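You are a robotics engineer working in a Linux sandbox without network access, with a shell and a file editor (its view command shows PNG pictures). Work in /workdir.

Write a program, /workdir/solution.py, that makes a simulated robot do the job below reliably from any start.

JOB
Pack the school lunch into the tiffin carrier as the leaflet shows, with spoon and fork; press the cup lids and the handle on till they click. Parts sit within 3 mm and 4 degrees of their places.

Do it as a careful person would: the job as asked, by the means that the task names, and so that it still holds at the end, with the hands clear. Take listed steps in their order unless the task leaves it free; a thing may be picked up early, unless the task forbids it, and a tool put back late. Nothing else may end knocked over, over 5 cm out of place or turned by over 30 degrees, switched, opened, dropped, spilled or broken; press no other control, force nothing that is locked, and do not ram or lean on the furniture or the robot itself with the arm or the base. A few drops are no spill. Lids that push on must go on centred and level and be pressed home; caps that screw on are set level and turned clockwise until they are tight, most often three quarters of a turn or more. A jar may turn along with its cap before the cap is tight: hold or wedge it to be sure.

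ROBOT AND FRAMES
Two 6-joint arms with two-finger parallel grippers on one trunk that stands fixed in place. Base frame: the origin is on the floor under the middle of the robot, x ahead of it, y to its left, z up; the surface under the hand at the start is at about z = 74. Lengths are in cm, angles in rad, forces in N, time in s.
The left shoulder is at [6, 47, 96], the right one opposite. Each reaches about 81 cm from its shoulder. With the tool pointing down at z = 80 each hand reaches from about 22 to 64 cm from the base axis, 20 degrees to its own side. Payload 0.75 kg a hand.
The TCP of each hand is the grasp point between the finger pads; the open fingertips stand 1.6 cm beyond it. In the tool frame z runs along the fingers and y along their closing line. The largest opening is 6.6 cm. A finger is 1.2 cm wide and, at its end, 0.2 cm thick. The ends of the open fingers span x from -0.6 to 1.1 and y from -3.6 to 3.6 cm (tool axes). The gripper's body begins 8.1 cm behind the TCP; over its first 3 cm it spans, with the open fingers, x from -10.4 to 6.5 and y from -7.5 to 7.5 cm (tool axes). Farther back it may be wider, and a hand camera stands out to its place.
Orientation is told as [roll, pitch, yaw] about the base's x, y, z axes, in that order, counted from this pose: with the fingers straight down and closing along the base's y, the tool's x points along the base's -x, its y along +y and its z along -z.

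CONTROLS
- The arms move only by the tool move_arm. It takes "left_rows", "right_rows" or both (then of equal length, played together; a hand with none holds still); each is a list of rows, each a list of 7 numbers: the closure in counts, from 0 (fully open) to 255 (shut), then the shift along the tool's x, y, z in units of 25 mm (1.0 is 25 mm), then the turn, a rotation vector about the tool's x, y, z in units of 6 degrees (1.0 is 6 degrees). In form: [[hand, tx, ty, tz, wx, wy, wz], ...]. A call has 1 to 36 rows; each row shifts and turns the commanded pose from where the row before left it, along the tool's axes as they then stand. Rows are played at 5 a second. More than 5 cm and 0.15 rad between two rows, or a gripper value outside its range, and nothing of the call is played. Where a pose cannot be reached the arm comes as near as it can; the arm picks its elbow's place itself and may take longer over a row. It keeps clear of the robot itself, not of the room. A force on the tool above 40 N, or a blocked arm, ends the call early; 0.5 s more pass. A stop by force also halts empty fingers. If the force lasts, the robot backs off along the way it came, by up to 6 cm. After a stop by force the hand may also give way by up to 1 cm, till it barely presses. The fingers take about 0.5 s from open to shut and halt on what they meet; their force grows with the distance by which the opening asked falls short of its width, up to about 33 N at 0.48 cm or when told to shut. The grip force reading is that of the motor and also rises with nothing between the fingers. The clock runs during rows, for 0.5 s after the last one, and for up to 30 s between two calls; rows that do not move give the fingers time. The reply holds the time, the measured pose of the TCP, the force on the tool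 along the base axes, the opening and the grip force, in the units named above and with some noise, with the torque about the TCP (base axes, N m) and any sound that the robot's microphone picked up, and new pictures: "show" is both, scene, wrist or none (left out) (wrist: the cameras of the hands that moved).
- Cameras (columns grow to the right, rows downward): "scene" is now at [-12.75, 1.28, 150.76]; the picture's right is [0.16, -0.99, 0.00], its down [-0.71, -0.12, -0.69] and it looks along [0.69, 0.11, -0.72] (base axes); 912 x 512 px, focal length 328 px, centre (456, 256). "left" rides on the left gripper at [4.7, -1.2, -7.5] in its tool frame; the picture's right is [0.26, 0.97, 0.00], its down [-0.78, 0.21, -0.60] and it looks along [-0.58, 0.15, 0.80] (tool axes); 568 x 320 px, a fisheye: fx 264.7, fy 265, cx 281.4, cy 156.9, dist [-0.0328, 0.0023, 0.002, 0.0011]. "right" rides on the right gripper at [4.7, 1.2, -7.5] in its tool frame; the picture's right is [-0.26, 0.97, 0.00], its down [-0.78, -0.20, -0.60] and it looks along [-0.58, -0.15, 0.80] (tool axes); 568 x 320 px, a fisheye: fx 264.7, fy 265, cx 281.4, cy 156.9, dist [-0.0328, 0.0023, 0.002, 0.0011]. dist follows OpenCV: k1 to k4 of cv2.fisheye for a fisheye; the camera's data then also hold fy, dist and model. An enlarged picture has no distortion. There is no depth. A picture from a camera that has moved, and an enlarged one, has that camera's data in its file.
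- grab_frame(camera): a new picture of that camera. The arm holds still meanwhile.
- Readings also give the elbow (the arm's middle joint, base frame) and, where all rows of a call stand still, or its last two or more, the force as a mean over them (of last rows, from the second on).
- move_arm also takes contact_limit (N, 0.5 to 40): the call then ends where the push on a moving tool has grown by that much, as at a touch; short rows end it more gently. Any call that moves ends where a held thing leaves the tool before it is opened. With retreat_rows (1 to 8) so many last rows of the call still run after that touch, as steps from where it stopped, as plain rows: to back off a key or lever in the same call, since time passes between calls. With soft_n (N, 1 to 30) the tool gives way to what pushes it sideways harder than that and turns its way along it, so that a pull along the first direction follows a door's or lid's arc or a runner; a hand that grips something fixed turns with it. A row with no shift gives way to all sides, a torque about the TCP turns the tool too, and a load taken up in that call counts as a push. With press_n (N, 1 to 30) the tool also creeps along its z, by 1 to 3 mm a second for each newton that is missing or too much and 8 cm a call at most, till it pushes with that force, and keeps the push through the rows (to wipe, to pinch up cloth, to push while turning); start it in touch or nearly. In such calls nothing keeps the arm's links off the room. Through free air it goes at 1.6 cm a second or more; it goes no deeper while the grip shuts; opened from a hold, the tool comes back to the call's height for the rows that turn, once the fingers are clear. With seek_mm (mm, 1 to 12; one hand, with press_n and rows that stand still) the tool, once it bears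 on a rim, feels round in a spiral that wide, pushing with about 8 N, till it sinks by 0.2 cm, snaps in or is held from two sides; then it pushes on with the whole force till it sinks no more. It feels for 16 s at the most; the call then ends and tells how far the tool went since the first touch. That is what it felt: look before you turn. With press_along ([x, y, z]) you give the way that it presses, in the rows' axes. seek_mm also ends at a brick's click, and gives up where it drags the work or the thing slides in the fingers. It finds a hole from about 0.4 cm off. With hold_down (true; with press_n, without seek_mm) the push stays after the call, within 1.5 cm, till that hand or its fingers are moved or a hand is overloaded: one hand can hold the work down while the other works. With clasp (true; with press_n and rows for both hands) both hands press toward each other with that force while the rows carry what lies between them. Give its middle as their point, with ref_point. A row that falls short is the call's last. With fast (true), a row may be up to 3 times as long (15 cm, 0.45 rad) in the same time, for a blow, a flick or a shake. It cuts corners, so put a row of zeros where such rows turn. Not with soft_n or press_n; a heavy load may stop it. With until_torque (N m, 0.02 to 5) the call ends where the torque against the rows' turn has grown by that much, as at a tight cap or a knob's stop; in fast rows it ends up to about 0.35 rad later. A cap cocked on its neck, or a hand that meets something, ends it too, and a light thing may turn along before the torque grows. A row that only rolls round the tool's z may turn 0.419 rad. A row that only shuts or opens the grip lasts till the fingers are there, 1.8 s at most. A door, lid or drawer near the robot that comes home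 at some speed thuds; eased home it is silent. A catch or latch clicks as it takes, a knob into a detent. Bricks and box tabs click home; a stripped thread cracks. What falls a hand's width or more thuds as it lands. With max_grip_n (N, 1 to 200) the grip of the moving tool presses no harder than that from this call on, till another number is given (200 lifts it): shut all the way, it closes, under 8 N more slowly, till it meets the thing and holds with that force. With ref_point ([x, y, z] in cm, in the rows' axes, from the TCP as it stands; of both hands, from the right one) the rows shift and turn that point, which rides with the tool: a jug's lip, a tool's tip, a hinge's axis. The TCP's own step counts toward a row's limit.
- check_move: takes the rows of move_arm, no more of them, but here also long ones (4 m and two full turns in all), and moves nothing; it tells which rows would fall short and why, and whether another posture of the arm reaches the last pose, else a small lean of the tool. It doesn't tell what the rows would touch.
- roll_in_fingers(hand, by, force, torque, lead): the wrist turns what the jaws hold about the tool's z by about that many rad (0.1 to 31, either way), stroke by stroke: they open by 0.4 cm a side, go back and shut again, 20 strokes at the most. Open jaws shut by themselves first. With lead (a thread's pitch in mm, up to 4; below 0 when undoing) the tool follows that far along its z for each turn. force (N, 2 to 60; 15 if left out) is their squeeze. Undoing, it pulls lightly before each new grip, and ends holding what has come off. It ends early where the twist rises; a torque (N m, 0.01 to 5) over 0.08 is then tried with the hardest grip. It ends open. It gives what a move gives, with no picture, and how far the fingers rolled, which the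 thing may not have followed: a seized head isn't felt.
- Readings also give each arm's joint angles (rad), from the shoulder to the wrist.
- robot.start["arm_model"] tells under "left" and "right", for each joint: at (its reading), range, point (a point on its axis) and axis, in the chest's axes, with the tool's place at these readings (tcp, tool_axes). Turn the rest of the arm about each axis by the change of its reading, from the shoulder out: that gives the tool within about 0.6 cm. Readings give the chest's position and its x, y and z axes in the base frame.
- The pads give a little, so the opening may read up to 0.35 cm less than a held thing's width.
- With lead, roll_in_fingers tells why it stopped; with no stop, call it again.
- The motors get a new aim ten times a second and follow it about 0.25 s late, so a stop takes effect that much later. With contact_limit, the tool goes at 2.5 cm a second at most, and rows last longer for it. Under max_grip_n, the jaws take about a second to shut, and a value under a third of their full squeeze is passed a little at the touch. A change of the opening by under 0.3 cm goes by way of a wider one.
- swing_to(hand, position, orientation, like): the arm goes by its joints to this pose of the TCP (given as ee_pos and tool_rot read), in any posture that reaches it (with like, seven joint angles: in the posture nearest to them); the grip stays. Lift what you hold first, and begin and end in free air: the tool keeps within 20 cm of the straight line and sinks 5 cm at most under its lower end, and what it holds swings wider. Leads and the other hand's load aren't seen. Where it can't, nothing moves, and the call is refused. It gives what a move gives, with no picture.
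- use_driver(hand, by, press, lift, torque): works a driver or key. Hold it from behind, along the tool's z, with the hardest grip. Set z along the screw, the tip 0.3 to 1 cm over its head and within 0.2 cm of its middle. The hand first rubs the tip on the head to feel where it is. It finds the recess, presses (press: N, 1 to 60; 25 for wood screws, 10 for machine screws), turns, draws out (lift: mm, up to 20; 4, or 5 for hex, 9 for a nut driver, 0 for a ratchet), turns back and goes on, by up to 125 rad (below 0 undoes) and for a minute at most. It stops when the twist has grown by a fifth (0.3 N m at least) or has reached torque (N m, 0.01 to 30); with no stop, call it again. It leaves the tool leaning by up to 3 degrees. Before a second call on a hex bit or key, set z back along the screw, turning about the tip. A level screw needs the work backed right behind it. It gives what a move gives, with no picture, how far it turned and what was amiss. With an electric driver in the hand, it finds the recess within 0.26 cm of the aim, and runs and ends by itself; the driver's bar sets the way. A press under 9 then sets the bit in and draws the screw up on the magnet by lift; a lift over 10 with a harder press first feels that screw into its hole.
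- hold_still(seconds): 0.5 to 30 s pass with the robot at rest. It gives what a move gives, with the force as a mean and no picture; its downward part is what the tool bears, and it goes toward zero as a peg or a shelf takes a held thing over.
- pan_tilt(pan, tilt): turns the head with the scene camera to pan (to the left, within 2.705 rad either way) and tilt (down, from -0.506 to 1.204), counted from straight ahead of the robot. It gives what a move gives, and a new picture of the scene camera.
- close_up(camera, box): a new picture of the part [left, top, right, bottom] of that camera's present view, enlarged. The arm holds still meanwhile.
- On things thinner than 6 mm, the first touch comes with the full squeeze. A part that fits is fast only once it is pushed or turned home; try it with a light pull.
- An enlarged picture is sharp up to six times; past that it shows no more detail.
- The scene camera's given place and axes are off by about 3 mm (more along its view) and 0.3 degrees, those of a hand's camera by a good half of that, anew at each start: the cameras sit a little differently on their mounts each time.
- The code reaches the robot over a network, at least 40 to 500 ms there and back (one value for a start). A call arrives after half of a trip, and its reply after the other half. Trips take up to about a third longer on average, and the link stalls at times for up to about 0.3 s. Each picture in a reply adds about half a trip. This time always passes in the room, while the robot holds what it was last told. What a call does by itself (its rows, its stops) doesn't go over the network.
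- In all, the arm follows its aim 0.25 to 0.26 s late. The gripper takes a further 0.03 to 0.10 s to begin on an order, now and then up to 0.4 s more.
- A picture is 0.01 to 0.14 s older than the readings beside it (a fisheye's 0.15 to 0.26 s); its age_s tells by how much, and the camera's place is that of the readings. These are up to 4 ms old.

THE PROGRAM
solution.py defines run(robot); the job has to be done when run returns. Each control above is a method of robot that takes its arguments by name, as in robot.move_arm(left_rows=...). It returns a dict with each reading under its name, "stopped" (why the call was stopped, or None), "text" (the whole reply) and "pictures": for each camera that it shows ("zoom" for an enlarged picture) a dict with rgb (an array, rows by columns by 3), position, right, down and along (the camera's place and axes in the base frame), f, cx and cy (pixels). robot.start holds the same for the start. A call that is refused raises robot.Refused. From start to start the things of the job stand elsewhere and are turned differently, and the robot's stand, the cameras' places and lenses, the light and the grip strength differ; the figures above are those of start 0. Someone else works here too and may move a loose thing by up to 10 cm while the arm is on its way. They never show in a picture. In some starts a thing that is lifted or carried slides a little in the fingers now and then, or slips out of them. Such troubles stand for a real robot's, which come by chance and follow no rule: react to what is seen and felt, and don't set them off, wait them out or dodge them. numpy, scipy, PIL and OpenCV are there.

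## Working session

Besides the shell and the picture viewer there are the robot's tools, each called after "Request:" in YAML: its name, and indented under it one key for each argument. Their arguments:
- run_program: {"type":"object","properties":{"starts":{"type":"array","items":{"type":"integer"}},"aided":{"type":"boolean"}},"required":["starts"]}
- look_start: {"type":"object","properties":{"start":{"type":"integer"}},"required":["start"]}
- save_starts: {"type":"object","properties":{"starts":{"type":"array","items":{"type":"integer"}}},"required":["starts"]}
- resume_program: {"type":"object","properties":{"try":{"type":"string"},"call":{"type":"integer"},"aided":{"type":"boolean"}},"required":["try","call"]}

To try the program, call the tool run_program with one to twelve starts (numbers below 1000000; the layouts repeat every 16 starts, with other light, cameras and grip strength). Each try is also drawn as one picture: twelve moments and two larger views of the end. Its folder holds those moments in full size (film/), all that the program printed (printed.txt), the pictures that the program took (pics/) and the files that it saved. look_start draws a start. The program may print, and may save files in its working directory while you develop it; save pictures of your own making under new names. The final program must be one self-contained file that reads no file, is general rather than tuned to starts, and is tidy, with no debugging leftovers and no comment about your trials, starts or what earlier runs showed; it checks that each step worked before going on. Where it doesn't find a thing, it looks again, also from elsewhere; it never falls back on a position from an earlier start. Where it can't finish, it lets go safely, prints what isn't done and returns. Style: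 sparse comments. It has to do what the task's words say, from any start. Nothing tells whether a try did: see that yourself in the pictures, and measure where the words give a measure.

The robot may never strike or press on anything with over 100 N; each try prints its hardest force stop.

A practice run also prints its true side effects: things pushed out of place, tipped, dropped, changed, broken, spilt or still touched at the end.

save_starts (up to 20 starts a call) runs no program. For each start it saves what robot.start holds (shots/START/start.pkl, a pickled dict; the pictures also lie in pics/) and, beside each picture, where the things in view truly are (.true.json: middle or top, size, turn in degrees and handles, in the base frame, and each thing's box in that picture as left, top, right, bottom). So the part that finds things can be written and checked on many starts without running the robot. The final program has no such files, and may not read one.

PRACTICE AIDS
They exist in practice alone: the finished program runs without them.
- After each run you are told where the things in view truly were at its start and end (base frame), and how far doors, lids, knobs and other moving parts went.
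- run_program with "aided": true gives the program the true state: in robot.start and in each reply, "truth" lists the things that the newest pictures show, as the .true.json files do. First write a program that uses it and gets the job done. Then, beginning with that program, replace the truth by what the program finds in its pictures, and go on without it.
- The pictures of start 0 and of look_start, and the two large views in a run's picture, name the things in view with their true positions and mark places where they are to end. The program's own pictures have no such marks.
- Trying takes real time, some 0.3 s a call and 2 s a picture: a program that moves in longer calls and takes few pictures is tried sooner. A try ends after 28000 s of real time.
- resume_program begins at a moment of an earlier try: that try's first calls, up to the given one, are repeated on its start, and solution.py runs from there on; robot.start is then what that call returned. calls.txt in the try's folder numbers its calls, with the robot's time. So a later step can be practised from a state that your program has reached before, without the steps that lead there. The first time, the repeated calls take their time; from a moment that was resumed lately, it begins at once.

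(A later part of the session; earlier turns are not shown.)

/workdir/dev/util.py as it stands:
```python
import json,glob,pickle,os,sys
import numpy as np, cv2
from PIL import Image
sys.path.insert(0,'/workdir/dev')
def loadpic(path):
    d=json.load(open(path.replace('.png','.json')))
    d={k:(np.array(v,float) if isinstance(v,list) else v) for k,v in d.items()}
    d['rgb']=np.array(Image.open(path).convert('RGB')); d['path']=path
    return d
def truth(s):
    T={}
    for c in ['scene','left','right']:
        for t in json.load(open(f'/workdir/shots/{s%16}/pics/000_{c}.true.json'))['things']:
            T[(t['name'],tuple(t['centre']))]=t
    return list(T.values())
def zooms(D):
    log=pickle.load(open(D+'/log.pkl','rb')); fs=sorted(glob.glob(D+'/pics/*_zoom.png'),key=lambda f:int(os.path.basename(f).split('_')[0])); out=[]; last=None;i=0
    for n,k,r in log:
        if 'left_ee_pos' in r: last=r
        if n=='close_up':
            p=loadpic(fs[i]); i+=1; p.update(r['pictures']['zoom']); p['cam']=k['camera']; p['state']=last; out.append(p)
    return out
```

```bash
cd /workdir; sed -n 290,540p src/h_job.py; cat src/f_world.py
```

```text
        self.take(arm, thing, hold)
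        way = self.way_in(arm, stop)
        if not way:
            raise Trouble(f"the {thing.kind} sits badly in the fingers")
        self.put(arm, stop, way)
        self.park(self.right)
        return True

    def back_off(self, arm, slipped):
        """Gets the hand out of a tight spot, and gives up a load that is gone."""
        arm.push = 0
        if arm.load and (slipped or arm.gap < arm.hold.width - 0.7):
            self.world.loads()
            arm.load.lost, arm.load = True, None
        if arm.way_out and not arm.load and arm.hold:
            arm.open(max(arm.gap, arm.hold.width + arm.hold.grip.loose))
        while arm.way_out:
            arm.move(arm.way_out.pop(), 1.0, False)
        arm.anchor()


# ---------------------------------------------------------------- the job

STACKED, CAPPED = Entry(1.2, ((0, 5), (0, -5)), 0.6), Entry(3.2, (), 0.9, follows=1, clicks=True)
DROPPED = Entry(5.5, drops=(0.6, 0.8, 1.0, 1.2, 1.5, 1.8))
SLOTTED = {out: Entry(6.6, ((1.8 * out, 0), (0.7 * out, 3), (0.7 * out, -3)), 5.0, (0, 0.6, 1.2, 2.0)) for out in (-1, 1)}
# What goes on what and where in the frame, in the leaflet's order; the frame's x runs through its posts.
LEAFLET = [("noodle tin", None, (0, 0, 0.4), STACKED),
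           *(("egg", "noodle tin", (0, y, 3.2), Entry(3.3, drops=(0, 0.3))) for y in (2.5, -2.5)),
           ("plain tin", "noodle tin", (0, 0, 5.4), STACKED),
           *((cup, "plain tin", (x, 0, 6.2), Entry(5.5)) for cup, x in (("sauce cup", 2.73), ("stew cup", -2.73))),
           *(("cup lid", cup, (x, 0, 6.2 + CAP_SEAT), CAPPED) for cup, x in (("sauce cup", 2.73), ("stew cup", -2.73))),
           ("divided tin", "plain tin", (0, 0, 10.4), STACKED),
           *(("fritter", "divided tin", (x, y, 11.2), DROPPED) for y in (2.18, -2.18) for x in (2.18, -2.18)),
           ("lid", "divided tin", (0, 0, 15.4), STACKED),
           ("handle", None, (0, 0, 18.2), Entry(2.8, (), 1.5, clicks=True)),
           *((piece, None, (out * POCKET, 0, 8.5), SLOTTED[out]) for piece, out in (("spoon", -1), ("fork", 1)))]
TRIES = 10
POOR = -1.9


class Job(Hands):
    def __init__(self, robot):
        super().__init__(robot)
        self.places = []
        for kind, base, offset, entry in LEAFLET:
            base = next((place for place in self.places if place.kind == base), None)
            self.places.append(Place(kind, shift(*offset), None, base, entry))

    def begin(self):
        """Finds the things, and measures the errors of the arms and cameras on them."""
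        world = self.world
        for arm in self.arms[::-1]:
            arm.swing(arm.joints(flat(*PARKED[arm.side]) @ DOWN))
        world.turn_head()
        views = [world.scene()]
        world.survey(views)
        for focus in itertools.product((36, 58), (-5, 22, 48), [TABLE]):
            if any(map(world.lacking, COUNTS)):
                world.survey([world.scene(np.array(focus), 4)])
        world.map_room()
        for arm in self.arms[::-1]:
            own = [world.hand(arm, calibrated=False) for _ in self.lookouts(arm)]
            calibrate_roughly(arm, own, world.things)
            views += own
            self.park(self.right)
        adjust(views, [world.standing(thing, 1.0) for thing in world.things], cameras=[world.head, *self.arms], reach=0.8)
        for view in views[1:]:
            world.survey([view])
        missing = [kind for kind in COUNTS if world.lacking(kind) and kind != "tray"]
        if missing:
            raise GiveUp(f"I can't find: {', '.join(missing)}")
        world.sort_cutlery(views)
        world.map_room()
        frame = world.frame()
        frame.pose = flat(*frame.pose[:3, 3], wrap(yaw_of(frame.pose) + np.pi / 4, np.pi) - np.pi / 4)
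        for place in self.places:
            place.frame = frame

    def search(self):
        """Looks for the lost things: from the head, then from the hands."""
        world = self.world

        def look(views):
            return all([world.find_again(thing, views) for thing in world.things if thing.lost])
        if not any(thing.lost for thing in world.things) or look([world.scene()]):
            return
        for arm in self.arms:
            self.park(arm)
        if look([world.scene()]) or look([world.scene(apply(world.frame().pose, UP * 8), 4)]):
            return
        for arm in self.arms:
            if any(look([world.hand(arm)]) for _ in self.lookouts(arm)):
                return self.park(self.right)
            self.park(arm)
        needed = [thing.kind for thing in world.things if thing.lost and thing.kind not in ("tray", "stand")]
        if needed:
            raise GiveUp(f"I can't find: {', '.join(needed)}")
        for thing in world.things:
            thing.lost = False

    def make_way(self):
        """Fetches a frame that stands too far off, or a thing that the stack would shut in; tells whether it moved one."""
        frame, seen = self.world.frame(), set()
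        if not self.world.riders(frame) and apart(frame.pose, shift(*self.left.shoulder)) > HANDY and self.relay(frame):
            return True
        for i, place in enumerate(self.places):
            stack = [Thing(lower.kind, lower.pose).dots() for lower in self.places[:i] if lower.entry == STACKED and not lower.filled]
            for thing in self.world.all(place.kind):
                if stack and thing not in seen and apart(thing.pose, frame.pose) < 20:
                    seen.add(thing)
                    if not self.takers(thing, stack, least=-1.2) and self.relay(thing, place, stack=stack):
                        return True
        return False

    def fill(self, place):
        world, arm, goal = self.world, self.left, place
        if arm.load and arm.load is not place.thing:
            self.set_down(arm)
        if place.entry == STACKED and not place.thing and place.tries < TRIES / 2 and self.make_way():
            return
        if not arm.load:
            used, marks = [other.thing for other in self.places if other is not place], {}
            things = [place.thing] if place.thing else [thing for thing in world.all(place.kind) if thing not in used]
            goal = place.thing and place.close_by(place.thing) or place
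            lift = CRUISE if goal is place else goal.entry.rise
            choices = [(*choose_hold(Space(world, arm, [thing]), thing, goal, None, lift, marks), thing) for thing in things]
            mark, hold, thing = max(choices, key=first)
            if not hold and goal is not place:
                print(f"The {place.kind} may be a little off, and the fingers can't get at it.")
                place.filled = thing.packed = True
                return
            if mark < POOR and goal is place and self.relay(thing, place, mark):
                return
            if not hold:
                raise GiveUp(f"the {thing.kind} is out of reach")
            self.take(arm, thing, hold, lift)
            place.thing = thing
        way = self.way_in(arm, goal) or goal is not place and (goal.yaws[0], (), 0.3)
        if not way:
            return self.set_down(arm)
        self.link.clicked = False
        self.put(arm, goal, way)
        place.filled, place.checked = True, False
        if place.entry.clicks:
            self.fasten(arm, place)
        self.inspect(arm, place)

    def fasten(self, arm, place):
        """Sees to it that a part has clicked home; a cup and its lid are one thing from then on."""
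        thing, place.filled = place.thing, False
        if not thing.clicked:
            self.measure(arm, [place])
            if thing.lost or place.error(thing)[0] > 0.4:
                raise Trouble(f"the {place.kind} is not on its seat")
            self.press(arm, thing)
        if not thing.clicked:
            raise Trouble(f"the {place.kind} has not clicked")
        place.filled = True
        if place.base:
            cup = place.base.thing
            cup.kind, cup.shape = "closed cup", SHAPES["closed cup"]
            self.world.things.remove(thing)

    def measure(self, arm, places):
        """Fits the parts in these places anew; gives the places whose parts are off or don't show clearly."""
        world, things = self.world, [place.thing for place in places]
        for place, thing in zip(places, things):
            thing.pose = flat(*thing.pose[:2, 3], place.pose[2, 3], yaw_of(thing.pose))
        groups = [seated(place.thing, place.entry) for place in places]
        views = world.close_views(arm, things[0])
        world.fit(arm, views, [world.standing(thing, 0.12) for thing in self.footing(places[0])] + groups, 0.5)
        doubtful = []
        for place, thing, group in zip(places, things, groups):
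            clear = group.shows() and group.support > 0.5
            if not clear:
                group.undo()
            coloured = thing.kind in PATCHES and patch_share(views, thing.kind, thing.pose, set(world.things) - {thing}) > 0.45
            thing.lost = group.shows() and group.support < 0.38 and not coloured
            if thing.lost or not place.holds(thing) or not clear and place is places[0]:
                doubtful.append(place)
        return doubtful

    def inspect(self, arm, place):
        """Measures the part just placed and its neighbours in the open tin; what is off is to be placed again."""
        place = place.base if place.kind == "cup lid" else place
        places = [place] + [other for other in self.places if other.filled and other is not place
                            and not other.entry.guide and other.base is place.base and not place.entry.guide]
        if self.measure(arm, places) and self.overlook(arm, place.thing if place.entry.guide else place.base.thing):
            self.measure(arm, places)
        for other in places:
            thing = other.thing
            other.filled = not thing.lost and (other.holds(thing) or thing.clicked)
            thing.packed = other.filled
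            if other.filled:
                thing.pose = flat(*thing.pose[:2, 3], other.pose[2, 3], yaw_of(thing.pose))
                other.checked = True

    def attempt(self, step, *arguments):
        try:
            self.search()
            step(*arguments)
        except Trouble as trouble:
            print(f"Trying again: {trouble}.")
            self.recover(trouble)

    def recover(self, trouble):
        for _ in range(3):
            try:
                for arm in self.arms:
                    self.back_off(arm, isinstance(trouble, Slipped))
                if self.right.load:
                    self.set_down(self.right)
                return self.park(self.right)
            except Trouble as more:
                trouble = more

    def next_place(self):
        return next((place for place in self.places if not place.filled), None)

    def pack(self, place):
        place.tries += 1
        if place.tries > TRIES:
            raise GiveUp(f"the {place.kind} does not get to its place")
        self.attempt(self.fill, place)

    def finish(self):
        for arm in self.arms:
            try:
                if arm.load:
                    self.set_down(arm)
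                self.park(arm)
            except (Trouble, GiveUp) as why:
                print(f"The {arm.side} hand is not clear: {why}.")


def run(robot):
    job = Job(robot)
    try:
        job.begin()
        while job.next_place():
            job.pack(job.next_place())
    except (Trouble, GiveUp) as why:
        print(f"Stopping: {why}.")
    job.finish()
    left = [place.kind for place in job.places if not place.filled]
    print(f"Not packed: {', '.join(left)}." if left else "The lunch is packed.")


# ---------------------------------------------------------------- the table

MIDDLE = np.array([47.0, 21.0, TABLE + 3])
SLOT = 3.2
CUTLERY = "spoon", "fork"
TINS = "noodle tin", "plain tin", "divided tin"


class World:
    """What is known of the table, and the ways to look at it."""

    def __init__(self, link, arms):
        self.link, self.arms = link, arms
        self.head = Camera([0.35, 0.35, 0.6, 0.006, 0.006, 0.006])
        self.things, self.clutter, self.wall = [], np.zeros((0, 3)), np.inf
        self.snags = []
        self.whole = None

    def all(self, *kinds):
        return [thing for thing in self.things if thing.kind in kinds]

    def frame(self):
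        return self.all("frame")[0]

    def loads(self):
        for arm in self.arms:
            if arm.load:
                arm.load.pose = arm.pose() @ arm.grip
        return [arm.load for arm in self.arms if arm.load]

    def riders(self, thing):
        """What stands in the frame, or in the cutlery stand."""
        reach = {"frame": POCKET + 0.5, "stand": SLOT + 1}.get(thing.kind, 0)
        return [other for other in self.things if other is not thing and apart(other.pose, thing.pose) < reach
                and other.pose[2, 3] > TABLE + 0.25 and other not in self.loads()]

    def scene_view(self, picture):
        view = View(picture, self.head, camera_pose(picture))
        view.blockers = [(solid, inv(view.pose) @ pose) for arm in self.arms for solid, pose in arm.body()]
        return view

    def turn_head(self, pan=0.3, tilt=0.8):
        self.whole = self.scene_view(self.link.call("pan_tilt", pan=pan, tilt=tilt)["pictures"]["scene"])
        self.wall = left_edge(self.whole)

    def map_room(self):
        self.whole.update()
        self.wall = left_edge(self.whole) + 0.2
        self.clutter = clutter(self.whole, self.things, self.wall)

    def scene(self, focus=MIDDLE, zoom=2.2):
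        half = self.whole.size / 2 / zoom
        middle = np.clip(self.whole.project(focus), half, self.whole.size - half)
        corners = [int(v) for v in np.r_[middle - half, middle + half]]
        return self.scene_view(self.link.call("close_up", camera="scene", box=corners)["pictures"]["zoom"])

    def hand(self, arm, calibrated=True):
        picture = straightened(self.link.call("grab_frame", camera=arm.side)["pictures"][arm.side])
        q, fingers = arm.read_joints(), [(arm.solid(pieces=3), inv(arm.eye()))]
        if calibrated:
            return View(picture, Camera([0.1] * 3 + [0.003] * 3, arm.gain), arm.camera(q, arm.errors), fingers)
        return View(picture, arm, q, fingers)

    def close_views(self, arm, thing):
        return [self.hand(arm), self.scene(apply(thing.pose, UP * thing.shape.height / 2), 5)]

    def fit(self, arm, views, groups, reach=0.3):
        """Fits things to a hand's picture (the first) and others, and learns from it where that hand is."""
        before = views[0].pose
        adjust(views, groups, self.things, [views[0].owner], reach)
        arm.nudge = views[0].pose @ inv(before) @ arm.nudge
        if arm.load:
            arm.grip = inv(arm.pose()) @ arm.load.pose

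    def standing(self, thing, slide=0.3):
        """The thing, with all that it carries, as it may move in a fit."""
        if thing.kind == "frame":
            return Loose([thing], [slide, slide, 0, 0, 0, 0.15 * slide], riders=self.riders(thing))
        if thing.packed:
            return Loose([thing], [slide, slide, 0, 0, 0, 0.2 * slide * bool(thing.shape.turns)])
        for stand, y in itertools.product(self.all("stand"), (SLOT, -SLOT)):
            slot = stand.pose @ shift(0, y, 0.6)
            if thing.kind in CUTLERY and apart(slot, thing.pose) < 2 and lean_of(thing.pose) < 0.5:
                return slotted(thing, slot)
        return resting(thing, slide, thing.kind in FOOD and self.bed(thing))

    def bed(self, food):
        """How high above the table food lies, and the doubt about that: on the tray, beside it, or near its rim."""
        inside = max((min(TRAY - np.abs(apply(inv(tray.pose), food.pose[:3, 3])[:2])) for tray in self.all("tray")), default=0)
        return (0.38, 0.08) if inside > 1.8 else (0, 0.05) if inside < -1.8 else (0.2, 0.25)

    def survey(self, views):
        """Looks for the things that are not known yet."""
        for kind in COUNTS:
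            if self.lacking(kind):
                self.things += (self.with_cutlery(views, find(views, kind, self.things, self.wall, 4, 0.25)) if kind == "stand"
                                else find(views, kind, self.things, self.wall, self.lacking(kind), 0.38))

    def lacking(self, kind):
        return COUNTS[kind] - len(self.all(kind))

    def with_cutlery(self, views, stands):
        """The likeliest stand with the spoon and the fork in their slots; nothing if no stand holds any."""
        others, best = [thing for thing in self.things if thing.kind not in (*CUTLERY, "stand")], (0.12, [])
        for stand, side in itertools.product(stands, (-1, 1)):
            pair = [Thing(kind, stand.pose @ shift(0, side * y, 0.6)) for kind, y in zip(CUTLERY, (SLOT, -SLOT))]
            groups = [slotted(piece, piece.pose) for piece in pair]
            adjust(views, groups, [stand, *others], reach=0.5)
            heads = [edge_share(views, piece, [*others, *pair], lambda marks: marks[:, 2] > 9) for piece in pair]
            best = max(best, (stand.score * np.mean(heads + [group.support for group in groups]), [stand, *pair]), key=first)
        return best[1]

    def sort_cutlery(self, views):
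        """Tells which slot of the stand holds the spoon and which the fork."""
        found = self.with_cutlery(views, self.all("stand"))
        if found:
            self.things = [thing for thing in self.things if thing.kind not in CUTLERY] + found[1:]

    def refresh(self, arm, views):
        """Fits all things that stand about anew, and looks for those that are gone; tells whether any has moved."""
        carried = self.loads() + self.riders(self.frame())
        groups = [self.standing(thing) for thing in self.things if thing not in carried]
        self.fit(arm, views, groups)
        gone = []
        for group in groups:
            thing = group.things[0]
            if group.shows() and still_there(views, group, self.things):
                thing.lost = False
            else:
                group.undo()
                if group.shows() and thing.kind not in CUTLERY and not thing.lost:
                    thing.lost = True
                    gone.append((thing, thing.pose))
        return any([self.find_again(thing, views) and apart(thing.pose, was) > 0.5 for thing, was in gone])

    def open_tin(self):
        tins = [tin for tin in self.all(*TINS, "lid") if tin.packed]
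        top = max(tins, key=lambda tin: tin.pose[2, 3], default=None)
        return top if top and top.kind != "lid" else None

    def find_again(self, thing, views):
        """Looks for a lost thing on the table and in the open tin."""
        riders, home, tin = self.riders(thing), thing.pose, self.open_tin()
        known = [other for other in self.things if not other.lost and other is not thing and other not in riders]
        if thing.kind == "frame" and riders:
            matches = find_stack(views, thing, riders)
        else:
            matches = [match for match in find(views, thing.kind, known, self.wall, 3, 0.45)
                       if apart(match.pose, home) < 20 or match.score > 0.7]
            if tin and thing.shape.radius < 3 and apart(home, tin.pose) < 16:
                spots = [spot for spot in itertools.product(np.arange(-3.75, 4, 1.5), repeat=2) if np.hypot(*spot) < 4.5]
                seeds = [tin.pose @ shift(*spot, tin.shape.floor + rise) for spot in spots for rise in (0, 1.5, 3.0)]
                seeds = [seed for seed in seeds if patch_share(views, thing.kind, seed, known) > 0.2]
                for match in find(views, thing.kind, known, self.wall, 4, 0.45, seeds):
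                    match.score -= 0.15 * abs(match.pose[2, 3] - tin.pose[2, 3] - tin.shape.floor)
                    matches += [match] * bool(match.score > 0.35 and apart(match.pose, tin.pose) < 6.2 - thing.shape.radius)
        if not matches:
            return False
        found = max(matches, key=lambda match: match.score).pose
        back = yaw_of(home) - yaw_of(found)
        found = found @ turn(2, back - thing.shape.askew(back))
        thing.pose, thing.lost = found, False
        for rider in riders:
            rider.pose = found @ inv(home) @ rider.pose
        return True
```

```bash
cd /workdir; cat src/b_shapes.py; cat dev/harness.py | head -150
```

```text
# ---------------------------------------------------------------- shapes

TIP = 1.6
FULL_GAP = 6.6
POST = 6.25
POCKET = 7.6
CAP_SEAT = 2.2
DIVIDER = 3.0
TRAY = 10.8, 7.0
# How a thing's inside differs from its outside in Lab colour; zeros stand for any difference.
ANY, DARK = (0, 0, 0), (-1, 0, 0)
TEAL, BROWN, YELLOW = (0, -1.2, -0.6), (-0.2, 1.4, 0.2), (0, 0, 1)


def box(x0, x1, y0, y1, z0, z1):
    return np.array(list(itertools.product((x0, x1), (y0, y1), (z0, z1))), float)


def ring(r, z, n=16, wide=None):
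    a = (np.arange(n) + 0.5) * 2 * np.pi / n
    return np.column_stack([r * np.cos(a), (wide or r) * np.sin(a), np.full(n, float(z))])


def segment(a, b, step):
    n = max(2, int(np.linalg.norm(np.subtract(b, a)) / step))
    return np.linspace(a, b, 2 * n + 1)[1::2]


class Solid:
    """Convex pieces, each given by its corners."""

    def __init__(self, pieces):
        faces = [np.unique(ConvexHull(piece).equations.round(4), axis=0) for piece in pieces]
        most = max(map(len, faces))
        self.planes = np.array([np.resize(f, (most, 4)) for f in faces], np.float32)
        self.corners = np.vstack(pieces)

    def heights(self, points):
        return self.planes[..., :3] @ np.asarray(points, np.float32).T + self.planes[..., 3:]

    def distance(self, points):
        return self.heights(points).max(1).min(0)

    def hides(self, points, eye, grown):
        a, b = self.heights([eye]) - grown, self.heights(points) - grown
        cross = a / np.where(np.abs(a - b) < 1e-6, 1e-6, a - b)
        enter = np.where(a > 0, np.where(b < 0, cross, 2), 0).max(1)
        leave = np.where((a <= 0) & (b > 0), cross, 1).min(1)
        return (enter < leave).any(0)


class Shape:
    """A part: convex pieces, dots on its surface, and the edges and round skins that show in pictures."""

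    def __init__(self, radius, height, turns, weight=0.3, floor=0.0):
        self.radius, self.height, self.turns, self.weight, self.floor = radius, height, turns, weight, floor
        self.pieces = []
        self.dots = np.zeros((0, 3))
        self.edges = np.zeros((0, 12))
        self.skins = np.zeros((0, 9))

    def fill(self, corners, dots):
        self.pieces.append(corners)
        self.dots = np.vstack([self.dots, dots])

    def edge(self, points, along, out, tone):
        self.edges = np.vstack([self.edges, np.hstack(np.broadcast_arrays(points, unit(along), out, tone))])

    def skin(self, points, normals, tone):
        self.skins = np.vstack([self.skins, np.hstack(np.broadcast_arrays(points, unit(normals), tone))])

    def circle(self, r, z, tone=ANY, wide=None):
        points = ring(r, z, int(24 + 10 * r), wide)
        self.edge(points, np.roll(points, -1, 0) - np.roll(points, 1, 0), points * [1, 1, 0], tone)

    def line(self, *corners, step=0.4):
        for a, b in zip(corners, corners[1:]):
            self.edge(segment(a, b, step), np.subtract(b, a), UP, ANY)

    def oblong(self, x0, x1, y0, y1, z, step=0.25):
        self.line((x0, y0, z), (x1, y0, z), (x1, y1, z), (x0, y1, z), (x0, y0, z), step=step)

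    def block(self, *bounds, marked=(), step=0.5):
        corners = box(*bounds)
        pairs = [(a, b) for a, b in itertools.combinations(corners, 2) if (a != b).sum() == 1]
        self.fill(corners, np.vstack([corners] + [segment(a, b, 0.6) for a, b in pairs]))
        for a, b in pairs:
            if np.argmax(a != b) in marked:
                self.line(a, b, step=step)

    def drum(self, r, z0, z1, tone=None, at=np.eye(4)):
        levels = np.linspace(z0, z1, int((z1 - z0) / 1.2) + 2)
        dots = [ring(r, z, int(8 + r * (18 if z == z1 else 7))) for z in levels] + [ring(r / 2, z1, 12)]
        self.fill(apply(at, np.vstack([ring(r, z0), ring(r, z1)])), apply(at, np.vstack(dots)))
        if tone:
            points = np.vstack([ring(r, z, 90) for z in segment(z0 + 0.15, z1 - 0.15, 0.35)])
            self.skin(apply(at, points), points * [1, 1, 0] @ at[:3, :3].T, tone)

    def ball(self, size, z, tone):
        def sphere(n):
            height, angle = np.linspace(-1, 1, 2 * n + 1)[1::2], np.arange(n) * 2.39996
            across = np.sqrt(1 - height ** 2)
            return np.column_stack([across * np.cos(angle), across * np.sin(angle), height])
        self.fill(sphere(20) * size + UP * z, sphere(90) * size + UP * z)
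        self.skin(sphere(1500) * size + UP * z, sphere(1500) / size, tone)

    def wall(self, r, z0, z1):
        self.drum(r, z0, z1)
        self.pieces.pop()
        self.dots = self.dots[:-12]
        rim = ring(r, 0)
        for pair in zip(rim, np.roll(rim, 1, 0)):
            self.pieces.append(np.array([p * k + UP * z for p in pair for k in (0.972, 1) for z in (z0, z1)]))

    def take_in(self, other, pose):
        """Adds the pieces and edges of another part, which stands at this pose."""
        self.pieces = self.pieces + [apply(pose, piece) for piece in other.pieces]
        edges = other.edges
        self.edge(apply(pose, edges[:, :3]), edges[:, 3:6] @ pose[:3, :3].T, edges[:, 6:9] @ pose[:3, :3].T, edges[:, 9:])
        self.finish()

    def askew(self, yaw):
        """How far this yaw is from the nearest at which the part looks as it does unturned."""
        return wrap(yaw, 2 * np.pi / self.turns) if self.turns else 0.0

    def finish(self):
        self.solid = Solid(self.pieces)
        self.corners = self.solid.corners[ConvexHull(self.solid.corners).vertices]
        self.hull = Solid([self.corners])
        return self


def tin_shape(turns, floor):
    tin = Shape(5.85, 5.6, turns, 1.3 * floor, floor)
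    tin.wall(5.85, 0.6, 5.6)
    tin.drum(5.6, 0, floor)
    tin.circle(5.85, 5.6)
    tin.circle(5.7, 5.6)
    tin.circle(5.85, 0.6)
    return tin


def cup_shape():
    cup = Shape(2.2, 3.1, 0)
    cup.wall(2.2, 0, 3.1)
    cup.drum(2.1, 0, 2.6)
    cup.circle(2.2, 3.1)
    cup.circle(2.08, 3.1)
    return cup


def cap_shape(z):
    cap = Shape(2.5, z + 1.3, 0)
    cap.drum(2.5, z, z + 1.3, TEAL)
    cap.circle(2.5, z, TEAL)
    cap.circle(2.48, z + 1.25, TEAL)
    return cap


def cutlery_shape():
    piece = Shape(1.4, 13.0, 2)
    piece.block(-0.125, 0.125, -0.55, 0.55, 0, 8.8, marked=(2,), step=0.3)
    return piece


def make_shapes():
    frame = Shape(8.2, 19.7, 2, 1.0)
    frame.wall(5.85, 0, 0.9)
    frame.circle(5.85, 0.9)
    frame.circle(5.55, 0.9)
    for side in (-1, 1):
        u, p = side * POST, side * POCKET
        frame.block(u - 0.15, u + 0.15, -0.9, 0.9, 0, 18.2, marked=(2,), step=0.8)
        frame.block(u - 0.15, u + 0.15, -0.475, 0.475, 18.2, 19.7, marked=(2,), step=0.25)
        frame.block(p - 0.55, p + 0.55, -0.95, 0.95, 8.3, 13.5, marked=(2,), step=0.6)
        frame.oblong(p - 0.55, p + 0.55, -0.95, 0.95, 13.5)
        frame.oblong(p - 0.25, p + 0.25, -0.69, 0.69, 13.5)

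    divided = tin_shape(4, 0.8)
    divided.block(-5.6, 5.6, -0.06, 0.06, 0.8, DIVIDER)
    divided.block(-0.06, 0.06, -5.6, 5.6, 0.8, DIVIDER)
    for side in (-0.06, 0.06):
        divided.line((-5.5, side, DIVIDER), (5.5, side, DIVIDER))
        divided.line((side, -5.5, DIVIDER), (side, 5.5, DIVIDER))

    lid = Shape(5.85, 2.8, 0, 0.8)
    lid.drum(5.85, 0, 0.8)
    lid.drum(3.0, 0.8, 1.3)
    lid.drum(1.3, 1.3, 2.8)
    lid.circle(5.85, 0.7)
    lid.circle(1.28, 2.8)

    egg = Shape(2.55, 1.9, 2)
    egg.fill(np.vstack([ring(2.55, 1.9, 12, 2.05), ring(1.3, 0.2, 12, 1.05)]),
             np.vstack([ring(2.55, 1.9, 50, 2.05), ring(2.1, 0.9, 20, 1.7), ring(1.2, 1.9, 8)]))
    egg.circle(2.55, 1.9, wide=2.05)
    egg.circle(1.27, 1.92, YELLOW)

    fritter = Shape(1.75, 2.9, 0)
    fritter.ball(np.array([1.7, 1.7, 1.44]), 1.45, BROWN)

    closed = cap_shape(CAP_SEAT)
    closed.drum(2.2, 0, CAP_SEAT)

    handle = Shape(7.0, 4.8, 2)
    handle.block(-6.9, 6.9, -1.3, 1.3, 0, 0.4)
    handle.oblong(-6.9, 6.9, -1.3, 1.3, 0.4, step=0.35)
    handle.drum(0.8, -3.3, 3.3, DARK, shift(z=4.0) @ turn(1, np.pi / 2))
    for side in (-1, 1):
        handle.oblong(side * POST - 0.275, side * POST + 0.275, -0.64, 0.64, 0.4, step=0.15)
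        handle.block(side * 4.4 - 0.25, side * 4.4 + 0.25, -0.25, 0.25, 0.4, 4.1)

    spoon = cutlery_shape()
    spoon.ball(np.array([0.25, 1.4, 2.1]), 10.9, ANY)
    spoon.skins = spoon.skins[np.abs(spoon.skins[:, 3]) < 0.95]

    fork = cutlery_shape()
    fork.block(-0.125, 0.125, -1.1, 1.1, 9.6, 13.0, marked=(2,), step=0.3)

    stand = Shape(6.0, 3.6, 2)
    stand.block(-2.5, 2.5, -5.5, 5.5, 0, 3.6, marked=(0, 1))

    tray = Shape(12.0, 0.9, 2)
    for side in (-1, 1):
        tray.block(-9.8, 9.8, side * 6.7 - 0.25, side * 6.7 + 0.25, 0, 0.8)
        tray.block(side * 10.5 - 0.25, side * 10.5 + 0.25, -6.0, 6.0, 0, 0.8)
        tray.line((-8.5, side * 6.97, 0.7), (8.5, side * 6.97, 0.7))
        tray.line((side * 10.8, -4.8, 0.7), (side * 10.8, 4.8, 0.7))

    shapes = {"frame": frame, "noodle tin": tin_shape(0, 2.8), "plain tin": tin_shape(0, 0.8), "divided tin": divided,
              "lid": lid, "egg": egg, "fritter": fritter, "stew cup": cup_shape(), "sauce cup": cup_shape(),
              "cup lid": cap_shape(0), "closed cup": closed, "handle": handle, "spoon": spoon, "fork": fork, "stand": stand, "tray": tray}
    return {kind: shape.finish() for kind, shape in shapes.items()}


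SHAPES = make_shapes()


@functools.lru_cache(None)
def hand_solid(sign, gap, pieces=None):
    """The two fingers, then the gripper's body, cameras and wrist, in the tool frame."""
    finger = np.vstack([box(-0.35, 0.9, 0, 0.2, TIP, TIP), box(-2.5, 2.55, 0.35, 2.7, -3.7, -3.7),
                        box(-3.0, 3.0, 0.45, 2.8, -5.1, -5.1), box(-2.2, 2.2, 0.45, 2.8, -7.4, -7.4)]) + [0, gap / 2, 0]
    depth_camera = np.vstack([box(-11.2, -7.0, -2.4, 2.4, -9.4, -9.4), box(-11.3, -5.8, -2.4, 2.4, -11.5, -11.5),
                              box(-10.5, -5.8, -2.4, 2.4, -13.4, -13.4)])
    rail = np.vstack([box(-2.2, 2.2, -7.5, 7.5, -10.2, -7.4), box(-3.7, 3.2, -2.5, 2.5, -10.2, -7.9)])
    return Solid([finger, finger * [1, -1, 1], rail,
                  box(3.0, 6.5, sign * 1.2 - 1, sign * 1.2 + 1, -9.3, -7.0), depth_camera,
                  box(-7.0, 2.0, -2.3, 2.3, -13.6, -10.0), box(-3.0, 3.0, -2.8, 2.8, -22.0, -13.6)][:pieces])


UPPER_ARM = Solid([box(-9.5, 4.5, -5, 5, -31, 4.5)])
FOREARM = Solid([box(-4, 4, -4, 4, -31, 3), box(-4, 4, -6, 6, -33, -19)])
LIMB_DOTS = np.vstack([ring(4.5, z, 8) for z in range(-30, 3, 3)])


class Thing:
    def __init__(self, kind, pose):
        self.kind, self.pose = kind, pose
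        self.shape = SHAPES[kind]
        self.packed = self.lost = self.clicked = False
        self.score = 1.0

    def dots(self):
        return apply(self.pose, self.shape.dots)


# ================================================================ development harness
import json, os, pickle, time, traceback, sys, builtins
from PIL import Image
np.set_printoptions(linewidth=200, suppress=True, precision=2)
CFG = json.load(open('/workdir/dev/cfg.json'))
class D: n=0; t=0; pic=0; job=None; log=[]; truth={}; f=None; base=0; ck=0
def say(*a):
    D.f.write('%4d %6.1f ' % (D.n, D.t) + ' '.join(str(x) for x in a) + '\n'); D.f.flush()
def print(*a): say('PRINT',*a); builtins.print(*a)
class Rec:
    def __init__(s, robot): s.r=robot; s.start=robot.start; s.Refused=robot.Refused
    def __getattr__(s, name):
        def f(**k):
            r=getattr(s.r,name)(**k); D.n+=1; D.t=r.get('t',D.t)
            D.log.append((D.n,name,k,{a:b for a,b in r.items() if a not in('pictures','truth')}))
            if r.get('truth'): D.truth=r['truth']
            odd=[l for l in r['text'].splitlines() if not l.startswith(('t:','left_','right_','chest','head pan','left joints','right joints')) and 'times; it has' not in l and l.strip() and l!='taken']
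            if r.get('stopped') or odd: say('REPLY',name,r.get('stopped'),' / '.join(odd)[:400])
            return r
        return f
def fmt(T): x=untwist(T); return '[%.2f %.2f %.2f | %.1f %.1f %.1f]'%(*x[:3],*np.degrees(x[3:]))
def overlay(view,things,others,margin=45):
    im=np.clip(cv2.cvtColor(view.hsv,cv2.COLOR_HSV2RGB)*255,0,255).astype(np.uint8); allp=[]
    for t in things:
        m=view.outline(t,others)
        if len(m)==0: continue
        P,u,n=view.normals(t.pose,m); o,s=view.peaks(u,n,m[:,9:],3); ok=((s>.2)&(abs(o)<np.maximum(1.1,.06*view.f/view.depth(P))[:,None])).any(1); allp.append(u)
        for p,g in zip(u,ok): im[int(p[1]+.5),int(p[0]+.5):int(p[0]+.5)+2]=(0,255,0) if g else (255,0,255)
    if allp and view.size[0]>900:
        u=np.vstack(allp); a=max(int(u[:,0].min())-margin,0); im=im[:,a:int(u[:,0].max())+margin]
    return np.pad(im,((0,max(0,512-im.shape[0])),(0,0),(0,0)))[:512]
def wrap_method(cls,name,before=None,after=None):
    old=getattr(cls,name)
    def new(self,*a,**k):
        c=before(self,*a,**k) if before else None
        r=old(self,*a,**k)
        if after: after(self,r,c,*a,**k)
        return r
    setattr(cls,name,new)
class P(pickle.Pickler):
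    def persistent_id(s,o):
        if isinstance(o,Shape): return ('shape',[k for k,v in SHAPES.items() if v is o][0])
        if isinstance(o,Solid): return ('solid',o.planes,o.corners)
        if isinstance(o,(Grip,Entry)): return ('tuple',type(o).__name__,tuple(o))
        if isinstance(o,type) and o.__name__ in globals() and globals()[o.__name__] is o and o.__module__==Job.__module__: return ('cls',o.__name__)
def _prefit(w,arm,views,groups,*a,**k):
    if CFG.get('dump',1):
        P(open('f%04d.pkl'%D.n,'wb'),protocol=1).dump(dict(side=arm.side,views=[dict(call=v.call,state=v.state,blockers=v.blockers,owner=v.owner) for v in views],groups=groups,things=w.things,a=a,truth=D.truth,tool=arm.pose()))
def _fit(w,r,c,arm,views,groups,*a,**k):
    D.pic+=1; name='f%04d'%D.n
    Image.fromarray(np.hstack([overlay(v,[t for g in groups for t in g.things],w.things) for v in views])).save(name+'.jpg',quality=88)
    G=groups if len(groups)<7 else [g for g in groups if g.count>=25 and (g.support<.45 or np.abs(g.errors[:2]).max()>.25)]
    say('  fit',name,'cam',fmt(twist(views[0].owner.errors)),*['%s %.2f/%d %s'%(g.things[0].kind,g.support,g.count,fmt(twist(g.errors))) for g in G])
wrap_method(World,'fit',_prefit,_fit)
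wrap_method(View,'__init__',lambda v,*a,**k:setattr(v,'call',D.n))
def _settle(arm,r,n0,T,point=(0,0,0),**k):
    m=arm.miss(T,point); say('  settle',r,D.n-n0,'[%.2f %.2f %.2f | %.1f %.1f %.1f]'%(*m[:3],*np.degrees(m[3:])))
wrap_method(Arm,'settle',lambda *a,**k:D.n,_settle)
def _move(arm,r,c,T,*a,**k):
    m=arm.miss(T); say('  move z%.1f'%(T[2,3]-TABLE),'[%.2f %.2f %.2f | %.1f %.1f %.1f]'%(*m[:3],*np.degrees(m[3:])),'F',arm.reading('force'))
wrap_method(Arm,'move',None,_move)
wrap_method(Arm,'send',None,lambda arm,r,c,*a,**k:arm.push and say('  push',arm.push,arm.pose()[:3,3],'F',arm.reading('force'),'gap',arm.gap))
wrap_method(Arm,'shut',None,lambda arm,r,c,*a:say('  shut',arm.gap,arm.reading('finger_force')))
wrap_method(Hands,'take',lambda j,arm,t,h,*a:say('TAKE',arm.side,t.kind,t.pose[:3,3],'lean %.0f w %.1f/%.1f'%(np.degrees(np.pi-lean_of(h.tool)),h.width,h.wide)),lambda j,r,c,arm,t,h,*a:say('  grip off',fmt(arm.grip@h.tool),'gap',arm.gap))
wrap_method(Hands,'put',lambda j,arm,p,w:say('PUT',arm.load.kind,p.pose[:3,3],'way %.2f'%w[0],w[1],w[2]))
wrap_method(Hands,'lower',None,lambda j,r,c,arm,p,w,ab,aside:say('  lower',r,aside))
def _inspect(j,r,c,arm,p):
    say('PLACED',p.kind,p.filled,'try',p.tries)
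def _err(pl,r,c,t):
    if sys._getframe(2).f_code.co_name in('holds','lower') and sys._getframe(3).f_code.co_name!='inspect': say('  error',t.kind,(inv(pl.pose)@t.pose)[:3,3],'aside %.2f h %.2f lean %.1f yaw %.1f'%(*r[:2],*np.degrees(r[2:])))
wrap_method(Place,'error',None,_err)
wrap_method(Job,'inspect',None,_inspect)
wrap_method(World,'find_again',lambda w,t,v:t.pose,lambda w,r,c,t,v:say('FIND',t.kind,r,c[:3,3],'->',t.pose[:3,3]))
TN={'tiffin carrier frame':'frame','tiffin carrier lid':'lid','boiled egg half':'egg','sweet rice fritter':'fritter','tiffin spoon':'spoon','tiffin fork':'fork','carrier handle':'handle'}
def tell_truth(job):
    if not D.truth: return
    T=D.truth; F=[t for t in T if 'frame' in t['name']]
    if not F: return
    f=job.world.frame(); F=F[0]; y0=yaw_of(f.pose); y=y0+wrap(np.radians(F['yaw'])-y0,np.pi); Q=inv(flat(*F['centre'][:2],TABLE,y)); o=['frame %s yaw %.1f tilt %.1f mine %s %.1f'%(F['centre'],F['yaw'],F['tilt'],f.pose[:2,3],np.degrees(y0))]
    T=sorted([t for t in T if t is not F and np.hypot(*apply(Q,t['centre'])[:2])<9],key=lambda t:-t['centre'][2])
    for t in T[:6]:
        o.append('%s %s z%s yaw %.0f tilt %.0f'%(TN.get(t['name'],t['name']),apply(Q,t['centre'])[:2],np.array(t['foot_top_z'])-TABLE,np.degrees(wrap(np.radians(t['yaw'])-y)),t['tilt']))
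    say('TRUTH',' | '.join(o))
def checkpoint(job):
    tell_truth(job)
    rob,w=job.link.robot,job.world; job.link.robot=None; now=job.link.now; job.link.now={k:v for k,v in now.items() if k!='pictures'}
    keep=w.whole.hsv,w.whole.lab,w.whole.filled; w.whole.hsv=w.whole.lab=w.whole.filled=None
    P(open('ck_%d.pkl'%D.n,'wb'),protocol=1).dump((job,D.n)); job.link.robot=rob; job.link.now=now; w.whole.hsv,w.whole.lab,w.whole.filled=keep
    pickle.dump(D.log,open('log.pkl','wb'))
    say('CHECKPOINT',D.n,'done',sum(p.filled for p in job.places),'cpu %.0f'%time.process_time(),time.strftime('%H:%M'),'MB',__import__('resource').getrusage(0).ru_maxrss//1024)
def restore(path):
    class U(pickle.Unpickler):
        def persistent_load(s,p):
            if p[0]=='solid': o=Solid.__new__(Solid); o.planes,o.corners=p[1:]; return o
            return SHAPES[p[1]] if p[0]=='shape' else globals()[p[1]](*p[2]) if p[0]=='tuple' else globals()[p[1]]
    return U(open(path,'rb')).load()
def _begin(j,r,c):
    for a in j.arms: say('calib',a.side,np.degrees(a.errors[:6]),a.errors[6:9],a.errors[12:15])
    say('wall %.1f'%j.world.wall,' '.join('%s(%.1f,%.1f,%.0f)'%(t.kind,*t.pose[:2,3],np.degrees(yaw_of(t.pose))) for t in j.world.things))
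wrap_method(Job,'begin',None,_begin)
wrap_method(World,'survey',None,lambda w,r,c,v:(any(map(w.lacking,COUNTS)) or D.n<8) and say('survey lacking',[k for k in COUNTS if w.lacking(k)],'cpu %.0f'%time.process_time(),' '.join('%s %.2f'%(t.kind[:4],t.score) for t in w.things)))
def run(robot):
    D.f=open('log.txt','w'); rec=Rec(robot); job=None
    try:
        try:
            if CFG.get('resume') and robot.start['t']>0:
                job,D.n=restore(CFG['resume']); job.link.robot=rec; job.link.now=robot.start
                if CFG.get('script'): exec(open(CFG['script']).read(),{**globals(),'job':job})
            else:
                job=Job(rec); job.begin()
                job.places=[p for p in job.places if p.kind not in CFG.get('skip',())]
                checkpoint(job)
            while job.next_place() and job.places.index(job.next_place())<CFG.get('stop',99) and time.process_time()<CFG.get('cpu',1500):
                job.pack(job.next_place()); checkpoint(job)
        except (Trouble,GiveUp) as why: print('Stopping:',why)
        if CFG.get('stop',99)>90: job.finish()
        print('left:',[p.kind for p in job.places if not p.filled])
        if D.truth: job.world.scene(apply(job.world.frame().pose,UP*10),3); tell_truth(job)
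    except BaseException:
        say(traceback.format_exc()[-1500:]); builtins.print(traceback.format_exc()[-300:])
    pickle.dump(D.log,open('log.pkl','wb'))
```

```bash
cd /workdir; cat dev/t63.py dev/t64.py dev/t67.py dev/t21.py; cat dev/lib.py | head -90
```

```text
from t21 import *
for s in map(int,sys.argv[1:]):
    J=job_for(s); W=J.world; L=J.left; o=[]; t0=time.time()
    for P in J.places:
        k=P.kind; c=[t for t in W.all(k) if not t.packed]
        if not c: c=[Thing(k,flat(36,12))]; W.things+=c
        t=c[0]
        if k in CUTLERY:
            S=Space(W,L,[t])
            for rise in (5.8,6.6):
                P.entry=P.entry._replace(rise=rise); m,h=choose_hold(S,t,P)
                o.append('%s %.1f'%(k[:2],m)+(' l%.0f w%.1f d%.1f'%(np.degrees(np.pi-lean_of(h.tool)),h.width,P.best(S,h)[1][2]) if h else ''))
            m,h=choose_hold(S,t); o.append('pick %.1f'%m)
        t.pose=P.pose; t.packed=True; P.thing=t
    print(s,'%.0fs'%(time.time()-t0),' | '.join(o),flush=True)
from t21 import *
def table(J):
    W=J.world; P=J.places[-1]; t=W.all('fork')[0]; S=Space(W,J.left,[t]); print(fmt(t.pose))
    for g in GRIPS['fork']:
        rows=[]
        for lean in (15,30,35,40,45,50,55,60,65,75):
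            hs=[Hold(g,s*lean,a,1.8) for s in (1,-1) for a in g.angles]
            ms=[(S.ease([(T,h.wide) for T in h.approach(t.pose)[::-1]]+[(shift(z=CRUISE)@t.pose@h.tool,h.width)]),P.best(S,h)[0]) for h in hs]
            m=max(ms,key=lambda m:max(m[0],-9)*1.01+max(m[1],-9)); rows.append('%d:%.1f/%.1f'%(lean,*m))
        print('  ',g.angles,' '.join(rows))
for run,n in (('023_start6',621),('023_start8',637)): table(ck(run,n))
J=job_for(2); W=J.world
for P in J.places[:-1]:
    c=[t for t in W.all(P.kind) if not t.packed]
    if c: c[0].pose=P.pose; c[0].packed=True
table(J)
from lib import *
import re
for run in sorted(glob.glob('/workdir/runs/02[1-9]_*')):
    run=os.path.basename(run); L=open(rundir(run)+'/log.txt').read().splitlines(); idx=[i for i,l in enumerate(L) if 'TAKE' in l]+[len(L)]; log={e[0]:e for e in logof(run)}
    for a,b in zip(idx,idx[1:]):
        B=L[a:b]
        if 'fritter' not in B[0] or not any('error fritter' in l for l in B): continue
        low=[i for i,l in enumerate(B) if 'lower' in l]
        if not low: continue
        f0=[int(re.search(r'f(\d+)',l)[1]) for l in B[:low[-1]] if ' fit ' in l][-1]; f1=[int(re.search(r'f(\d+)',l)[1]) for l in B[low[-1]:] if ' fit ' in l][0]
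        d0,d1=(restore(rundir(run)+'/f%04d.pkl'%n) for n in (f0,f1)); me=d0['groups'][0].things[0]
        tr=lambda d:min((t for t in d['truth'] if 'fritter' in t['name']),key=lambda t:np.hypot(*(np.array(t['centre'][:2])-me.pose[:2,3])),default=None)
        t0,t1=tr(d0),tr(d1)
        n=int(B[low[-1]][:4]); 
        J=None; p0=np.array(log[f0][3].get('left_ee_pos') or [e for c,e in log.items() if c<=f0 and 'left_ee_pos' in e[3]][-1][3]['left_ee_pos']); p1=np.array(log[n][3]['left_ee_pos']); p2=np.array(log[n+1][3]['left_ee_pos'])
        rel=np.array(t0['centre'])+p1-p0; mv=np.array(t1['centre'])-rel; X=unit(d0['tool'][:2,0]); Y=unit(d0['tool'][:2,1])
        err=[l for l in B if 'error fritter' in l][0].split('aside')[1].split()[0]
        print(run[:3],run[9:],n,'gap',[l for l in B if 'shut' in l][0].split()[3],'tilt %.0f'%t0['tilt'],'fall %.1f'%-mv[2],'moved x %.2f y %.2f'%(mv[:2]@X,mv[:2]@Y),'zx %.2f'%(d0['tool'][:2,2]@X),'hand',p2-p1,'err',err,'open %.2f'%log[n+1][3]['left_finger_gap'])
# planner dry run on true layouts
from lib import *
def job_for(s):
    J=Job(FakeRobot(pickle.load(open(f'/workdir/shots/{s}/start.pkl','rb')))); W=J.world
    for a in J.arms:
        q=a.joints(flat(*PARKED[a.side])@DOWN); a.goal=q; a.read_joints=(lambda q=q:q)
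    W.things=true_things(s); f=W.frame(); y=wrap(yaw_of(f.pose)+np.pi/4,np.pi)-np.pi/4; f.pose=flat(*f.pose[:3,3],y)
    yy,zz=np.meshgrid(np.arange(0,46,1.5),np.arange(0,28,1.5)); D=np.c_[73.4-yy.ravel()*.14+zz.ravel()*.5,yy.ravel(),74+zz.ravel()]
    xx,zz=np.meshgrid(np.arange(26,80,1.5),np.arange(0,33,1.5)); W.clutter=D; W.wall=69. if s==5 else 64.2
    for p in J.places: p.frame=f
    return J
if __name__=='__main__':
  for s in map(int,sys.argv[1:]):
    J=job_for(s); W=J.world; L=J.left; o=[]; t0=time.time()
    si=J.shut_in(); o.append('shut:%s'%(si and si[0].kind))
    for P in J.places:
        k=P.kind; c=[t for t in W.all(k) if not t.packed]
        if not c: c=[Thing(k,flat(*J.free_spots(Thing(k,flat(36,12)))[0]))]; W.things+=c
        t=c[0]; S=Space(W,L,[t]); m,h=choose_hold(S,t,P); tag=''
        if h is None:
            tag='R'+('l' if choose_hold(S,t)[1] else 'r' if choose_hold(Space(W,J.right,[t]),t)[1] else '!!!')
            m,h=max((choose_hold(S,t,P,flat(*J.free_spots(t)[0],t.pose[2,3],y)) for y in (0,1.57)),key=first)
        if h is None: o.append(k[:3]+' NONE')
        else:
            b=P.best(S,h); o.append('%s%s %.1f l%.0f'%(k[:3],tag,m,np.degrees(np.pi-lean_of(h.tool)))+(' d%.1f'%b[1][2] if b[1][2] else '')+(' w%.1f'%h.width if k in('egg','spoon','fork','fritter') else ''))
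        t.pose=P.pose; t.packed=True; P.thing=t
    print(s,'%.0fs'%(time.time()-t0),' | '.join(o),flush=True)
import glob,sys,os,pickle,time,json
sys.path.insert(0,'/workdir/dev')
for _f in sorted(glob.glob('/workdir/src/*.py')): exec(compile(open(_f).read(),_f,'exec'))
from util import loadpic,truth,zooms
from PIL import Image
np.set_printoptions(linewidth=200,suppress=True,precision=2)
def show(view,things,others=(),k=1,crop=None):
    im=np.clip(cv2.cvtColor(view.hsv,cv2.COLOR_HSV2RGB)*255,0,255).astype(np.uint8); im=cv2.resize(im,None,fx=k,fy=k,interpolation=cv2.INTER_CUBIC)
    allp=[]
    for t in things:
        m=view.outline(t,[*things,*others])
        if len(m)==0: continue
        P,u,n=view.normals(t.pose,m); o,s=view.peaks(u,n,m[:,9:],3); ok=((s>.2)&(abs(o)<np.maximum(1.1,.06*view.f/view.depth(P))[:,None])).any(1); allp.append(u)
        for p,g in zip((u+.5)*k-.5,ok): im[int(p[1]+.5):int(p[1]+.5)+1+(k>1.9),int(p[0]+.5):int(p[0]+.5)+1+(k>1.9)]=(0,255,0) if g else (255,0,255)
    if crop and allp:
        u=np.vstack(allp)*k; a=np.maximum(u.min(0)-crop,0).astype(int); b=(u.max(0)+crop).astype(int); im=im[a[1]:b[1],a[0]:b[0]]
    return im
def sheet(ims,path='/workdir/pics/a.png',W=1600):
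    rows=[[]]
    for im in ims:
        if sum(i.shape[1]+4 for i in rows[-1])+im.shape[1]>W and rows[-1]: rows.append([])
        rows[-1].append(im)
    R=[np.hstack([np.pad(i,((0,max(j.shape[0] for j in r)-i.shape[0]),(0,4),(0,0))) for i in r]) for r in rows]
    w=max(i.shape[1] for i in R); Image.fromarray(np.vstack([np.pad(i,((0,4),(0,w-i.shape[1]),(0,0))) for i in R])).save(path)
KIND={'tiffin carrier frame':'frame','tiffin carrier lid':'lid','boiled egg half':'egg','sweet rice fritter':'fritter','tiffin spoon':'spoon','tiffin fork':'fork','carrier handle':'handle'}
def true_things(s):
    out=[]
    for t in truth(s):
        k=KIND.get(t['name'],t['name'])
        if k not in SHAPES: continue
        c=t['centre']; z=t['foot_top_z'][0] if t['tilt']<4 else c[2]-SHAPES[k].height/2
        out.append(Thing(k,flat(c[0],c[1],z,np.radians(t['yaw']))))
    return out
def Head(): return Camera([0.35, 0.35, 0.6, 0.006, 0.006, 0.006])
class FakeRobot:
    class Refused(Exception): pass
    def __init__(s,start): s.start=start
def restore(path):
    class U(pickle.Unpickler):
        def persistent_load(s,p):
            if p[0]=='solid': o=Solid.__new__(Solid); o.planes,o.corners=p[1:]; return o
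            return SHAPES[p[1]] if p[0]=='shape' else globals()[p[1]](*p[2]) if p[0]=='tuple' else globals()[p[1]]
    return U(open(path,'rb')).load()
def rundir(run): return glob.glob('/workdir/runs/%s'%run+'*'*('_' not in run))[0]
def ck(run,n): return restore(rundir(run)+'/ck_%s.pkl'%n)[0]
@functools.lru_cache(None)
def picfiles(run):
    log=pickle.load(open(rundir(run)+'/log.pkl','rb')); cs=[e[0] for e in log if e[1] in('close_up','grab_frame','pan_tilt')]
    fs=sorted(glob.glob(rundir(run)+'/pics/*.png'),key=lambda f:int(os.path.basename(f).split('_')[0])); return dict(zip(cs[::-1],fs[::-1]))
def picture(run,call):
    f=picfiles(run)[call]; p=loadpic(f); return straightened(p) if 'dist' in p else p
def fitcase(run,n):
    """views, groups and things just before the fit at call n"""
    d=restore(rundir(run)+'/f%04d.pkl'%n); d['views']=[View(picture(run,v['call']),v['owner'],v['state'],v['blockers']) for v in d['views']]; return d
def fmt(T): x=untwist(T); return '[%.2f %.2f %.2f | %.1f %.1f %.1f]'%(*x[:3],*np.degrees(x[3:]))
def draw_solid(im,view,solid,pose,k=1):
    for planes in solid.planes:
        P=solid.corners[np.abs((planes[:,:3]@solid.corners.T+planes[:,3:]).max(0))<2e-3]
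        cv2.polylines(im,[cv2.convexHull(np.int32((view.project(apply(pose,P))+.5)*k))],True,(0,255,255),1)
    return im
def plan_view(world,k=6,extra=()):
    im=np.full((70*k,135*k,3),255,np.uint8); px=lambda p:(int((90-p[1])*k),int((90-p[0])*k))
    for x in range(20,91,10): cv2.line(im,px((x,90)),px((x,-45)),(220,220,220)); cv2.putText(im,str(x),px((x,90)),0,.4,(0,0,0))
    for y in range(-40,91,10): cv2.line(im,px((90,y)),px((20,y)),(220,220,220)); cv2.putText(im,str(y),px((21,y)),0,.4,(0,0,0))
    c=world.clutter
    for p in c[np.argsort(c[:,2])]: h=min(1,(p[2]-74)/30); cv2.circle(im,px(p),k//2,(int(255*h),int(200*(1-h)),int(255*(1-h))),-1)
    for t in world.things:
        for p in t.dots(): cv2.circle(im,px(p),0,(0,0,0),-1)
    return im
def played(run,job,call,side='left'):
    """commanded tool poses (true frame) of a call, rebuilt backwards from its final reading"""
    log=pickle.load(open(rundir(run)+'/log.pkl','rb')); e=[e for e in log if e[0]==call][0]; arm=job.arms[side=='right']
    job.link.now=e[3]; T=arm.read_pose(); out=[]
    for row in e[2][side+'_rows'][::-1]:
        out.append(arm.solve(T)); T=T@inv(twist(np.array(row[1:])*np.repeat([2.5,np.radians(6)],3)))
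    return [arm.solve(T)]+out[::-1]
def logof(run): return pickle.load(open(rundir(run)+'/log.pkl','rb'))
def begin_views(run):
    n=min(int(f.split('_')[-1][:-4]) for f in glob.glob(rundir(run)+'/ck_*')); J=ck(run,n); W=J.world; V=[]; now=J.link.now
    for c,name,k,r in logof(run):
        if c>n: break
        if 'left_ee_pos' in r: J.link.now=r
        if name=='pan_tilt': pass
        elif name=='close_up' and not V: V.append(W.scene_view(picture(run,c)))
        elif name=='grab_frame':
            a=J.arms[k['camera']=='right']; V.append(View(picture(run,c),a,a.read_joints(),[(a.solid(pieces=3),inv(a.eye()))]))
    J.link.now=now
    return J,V
```

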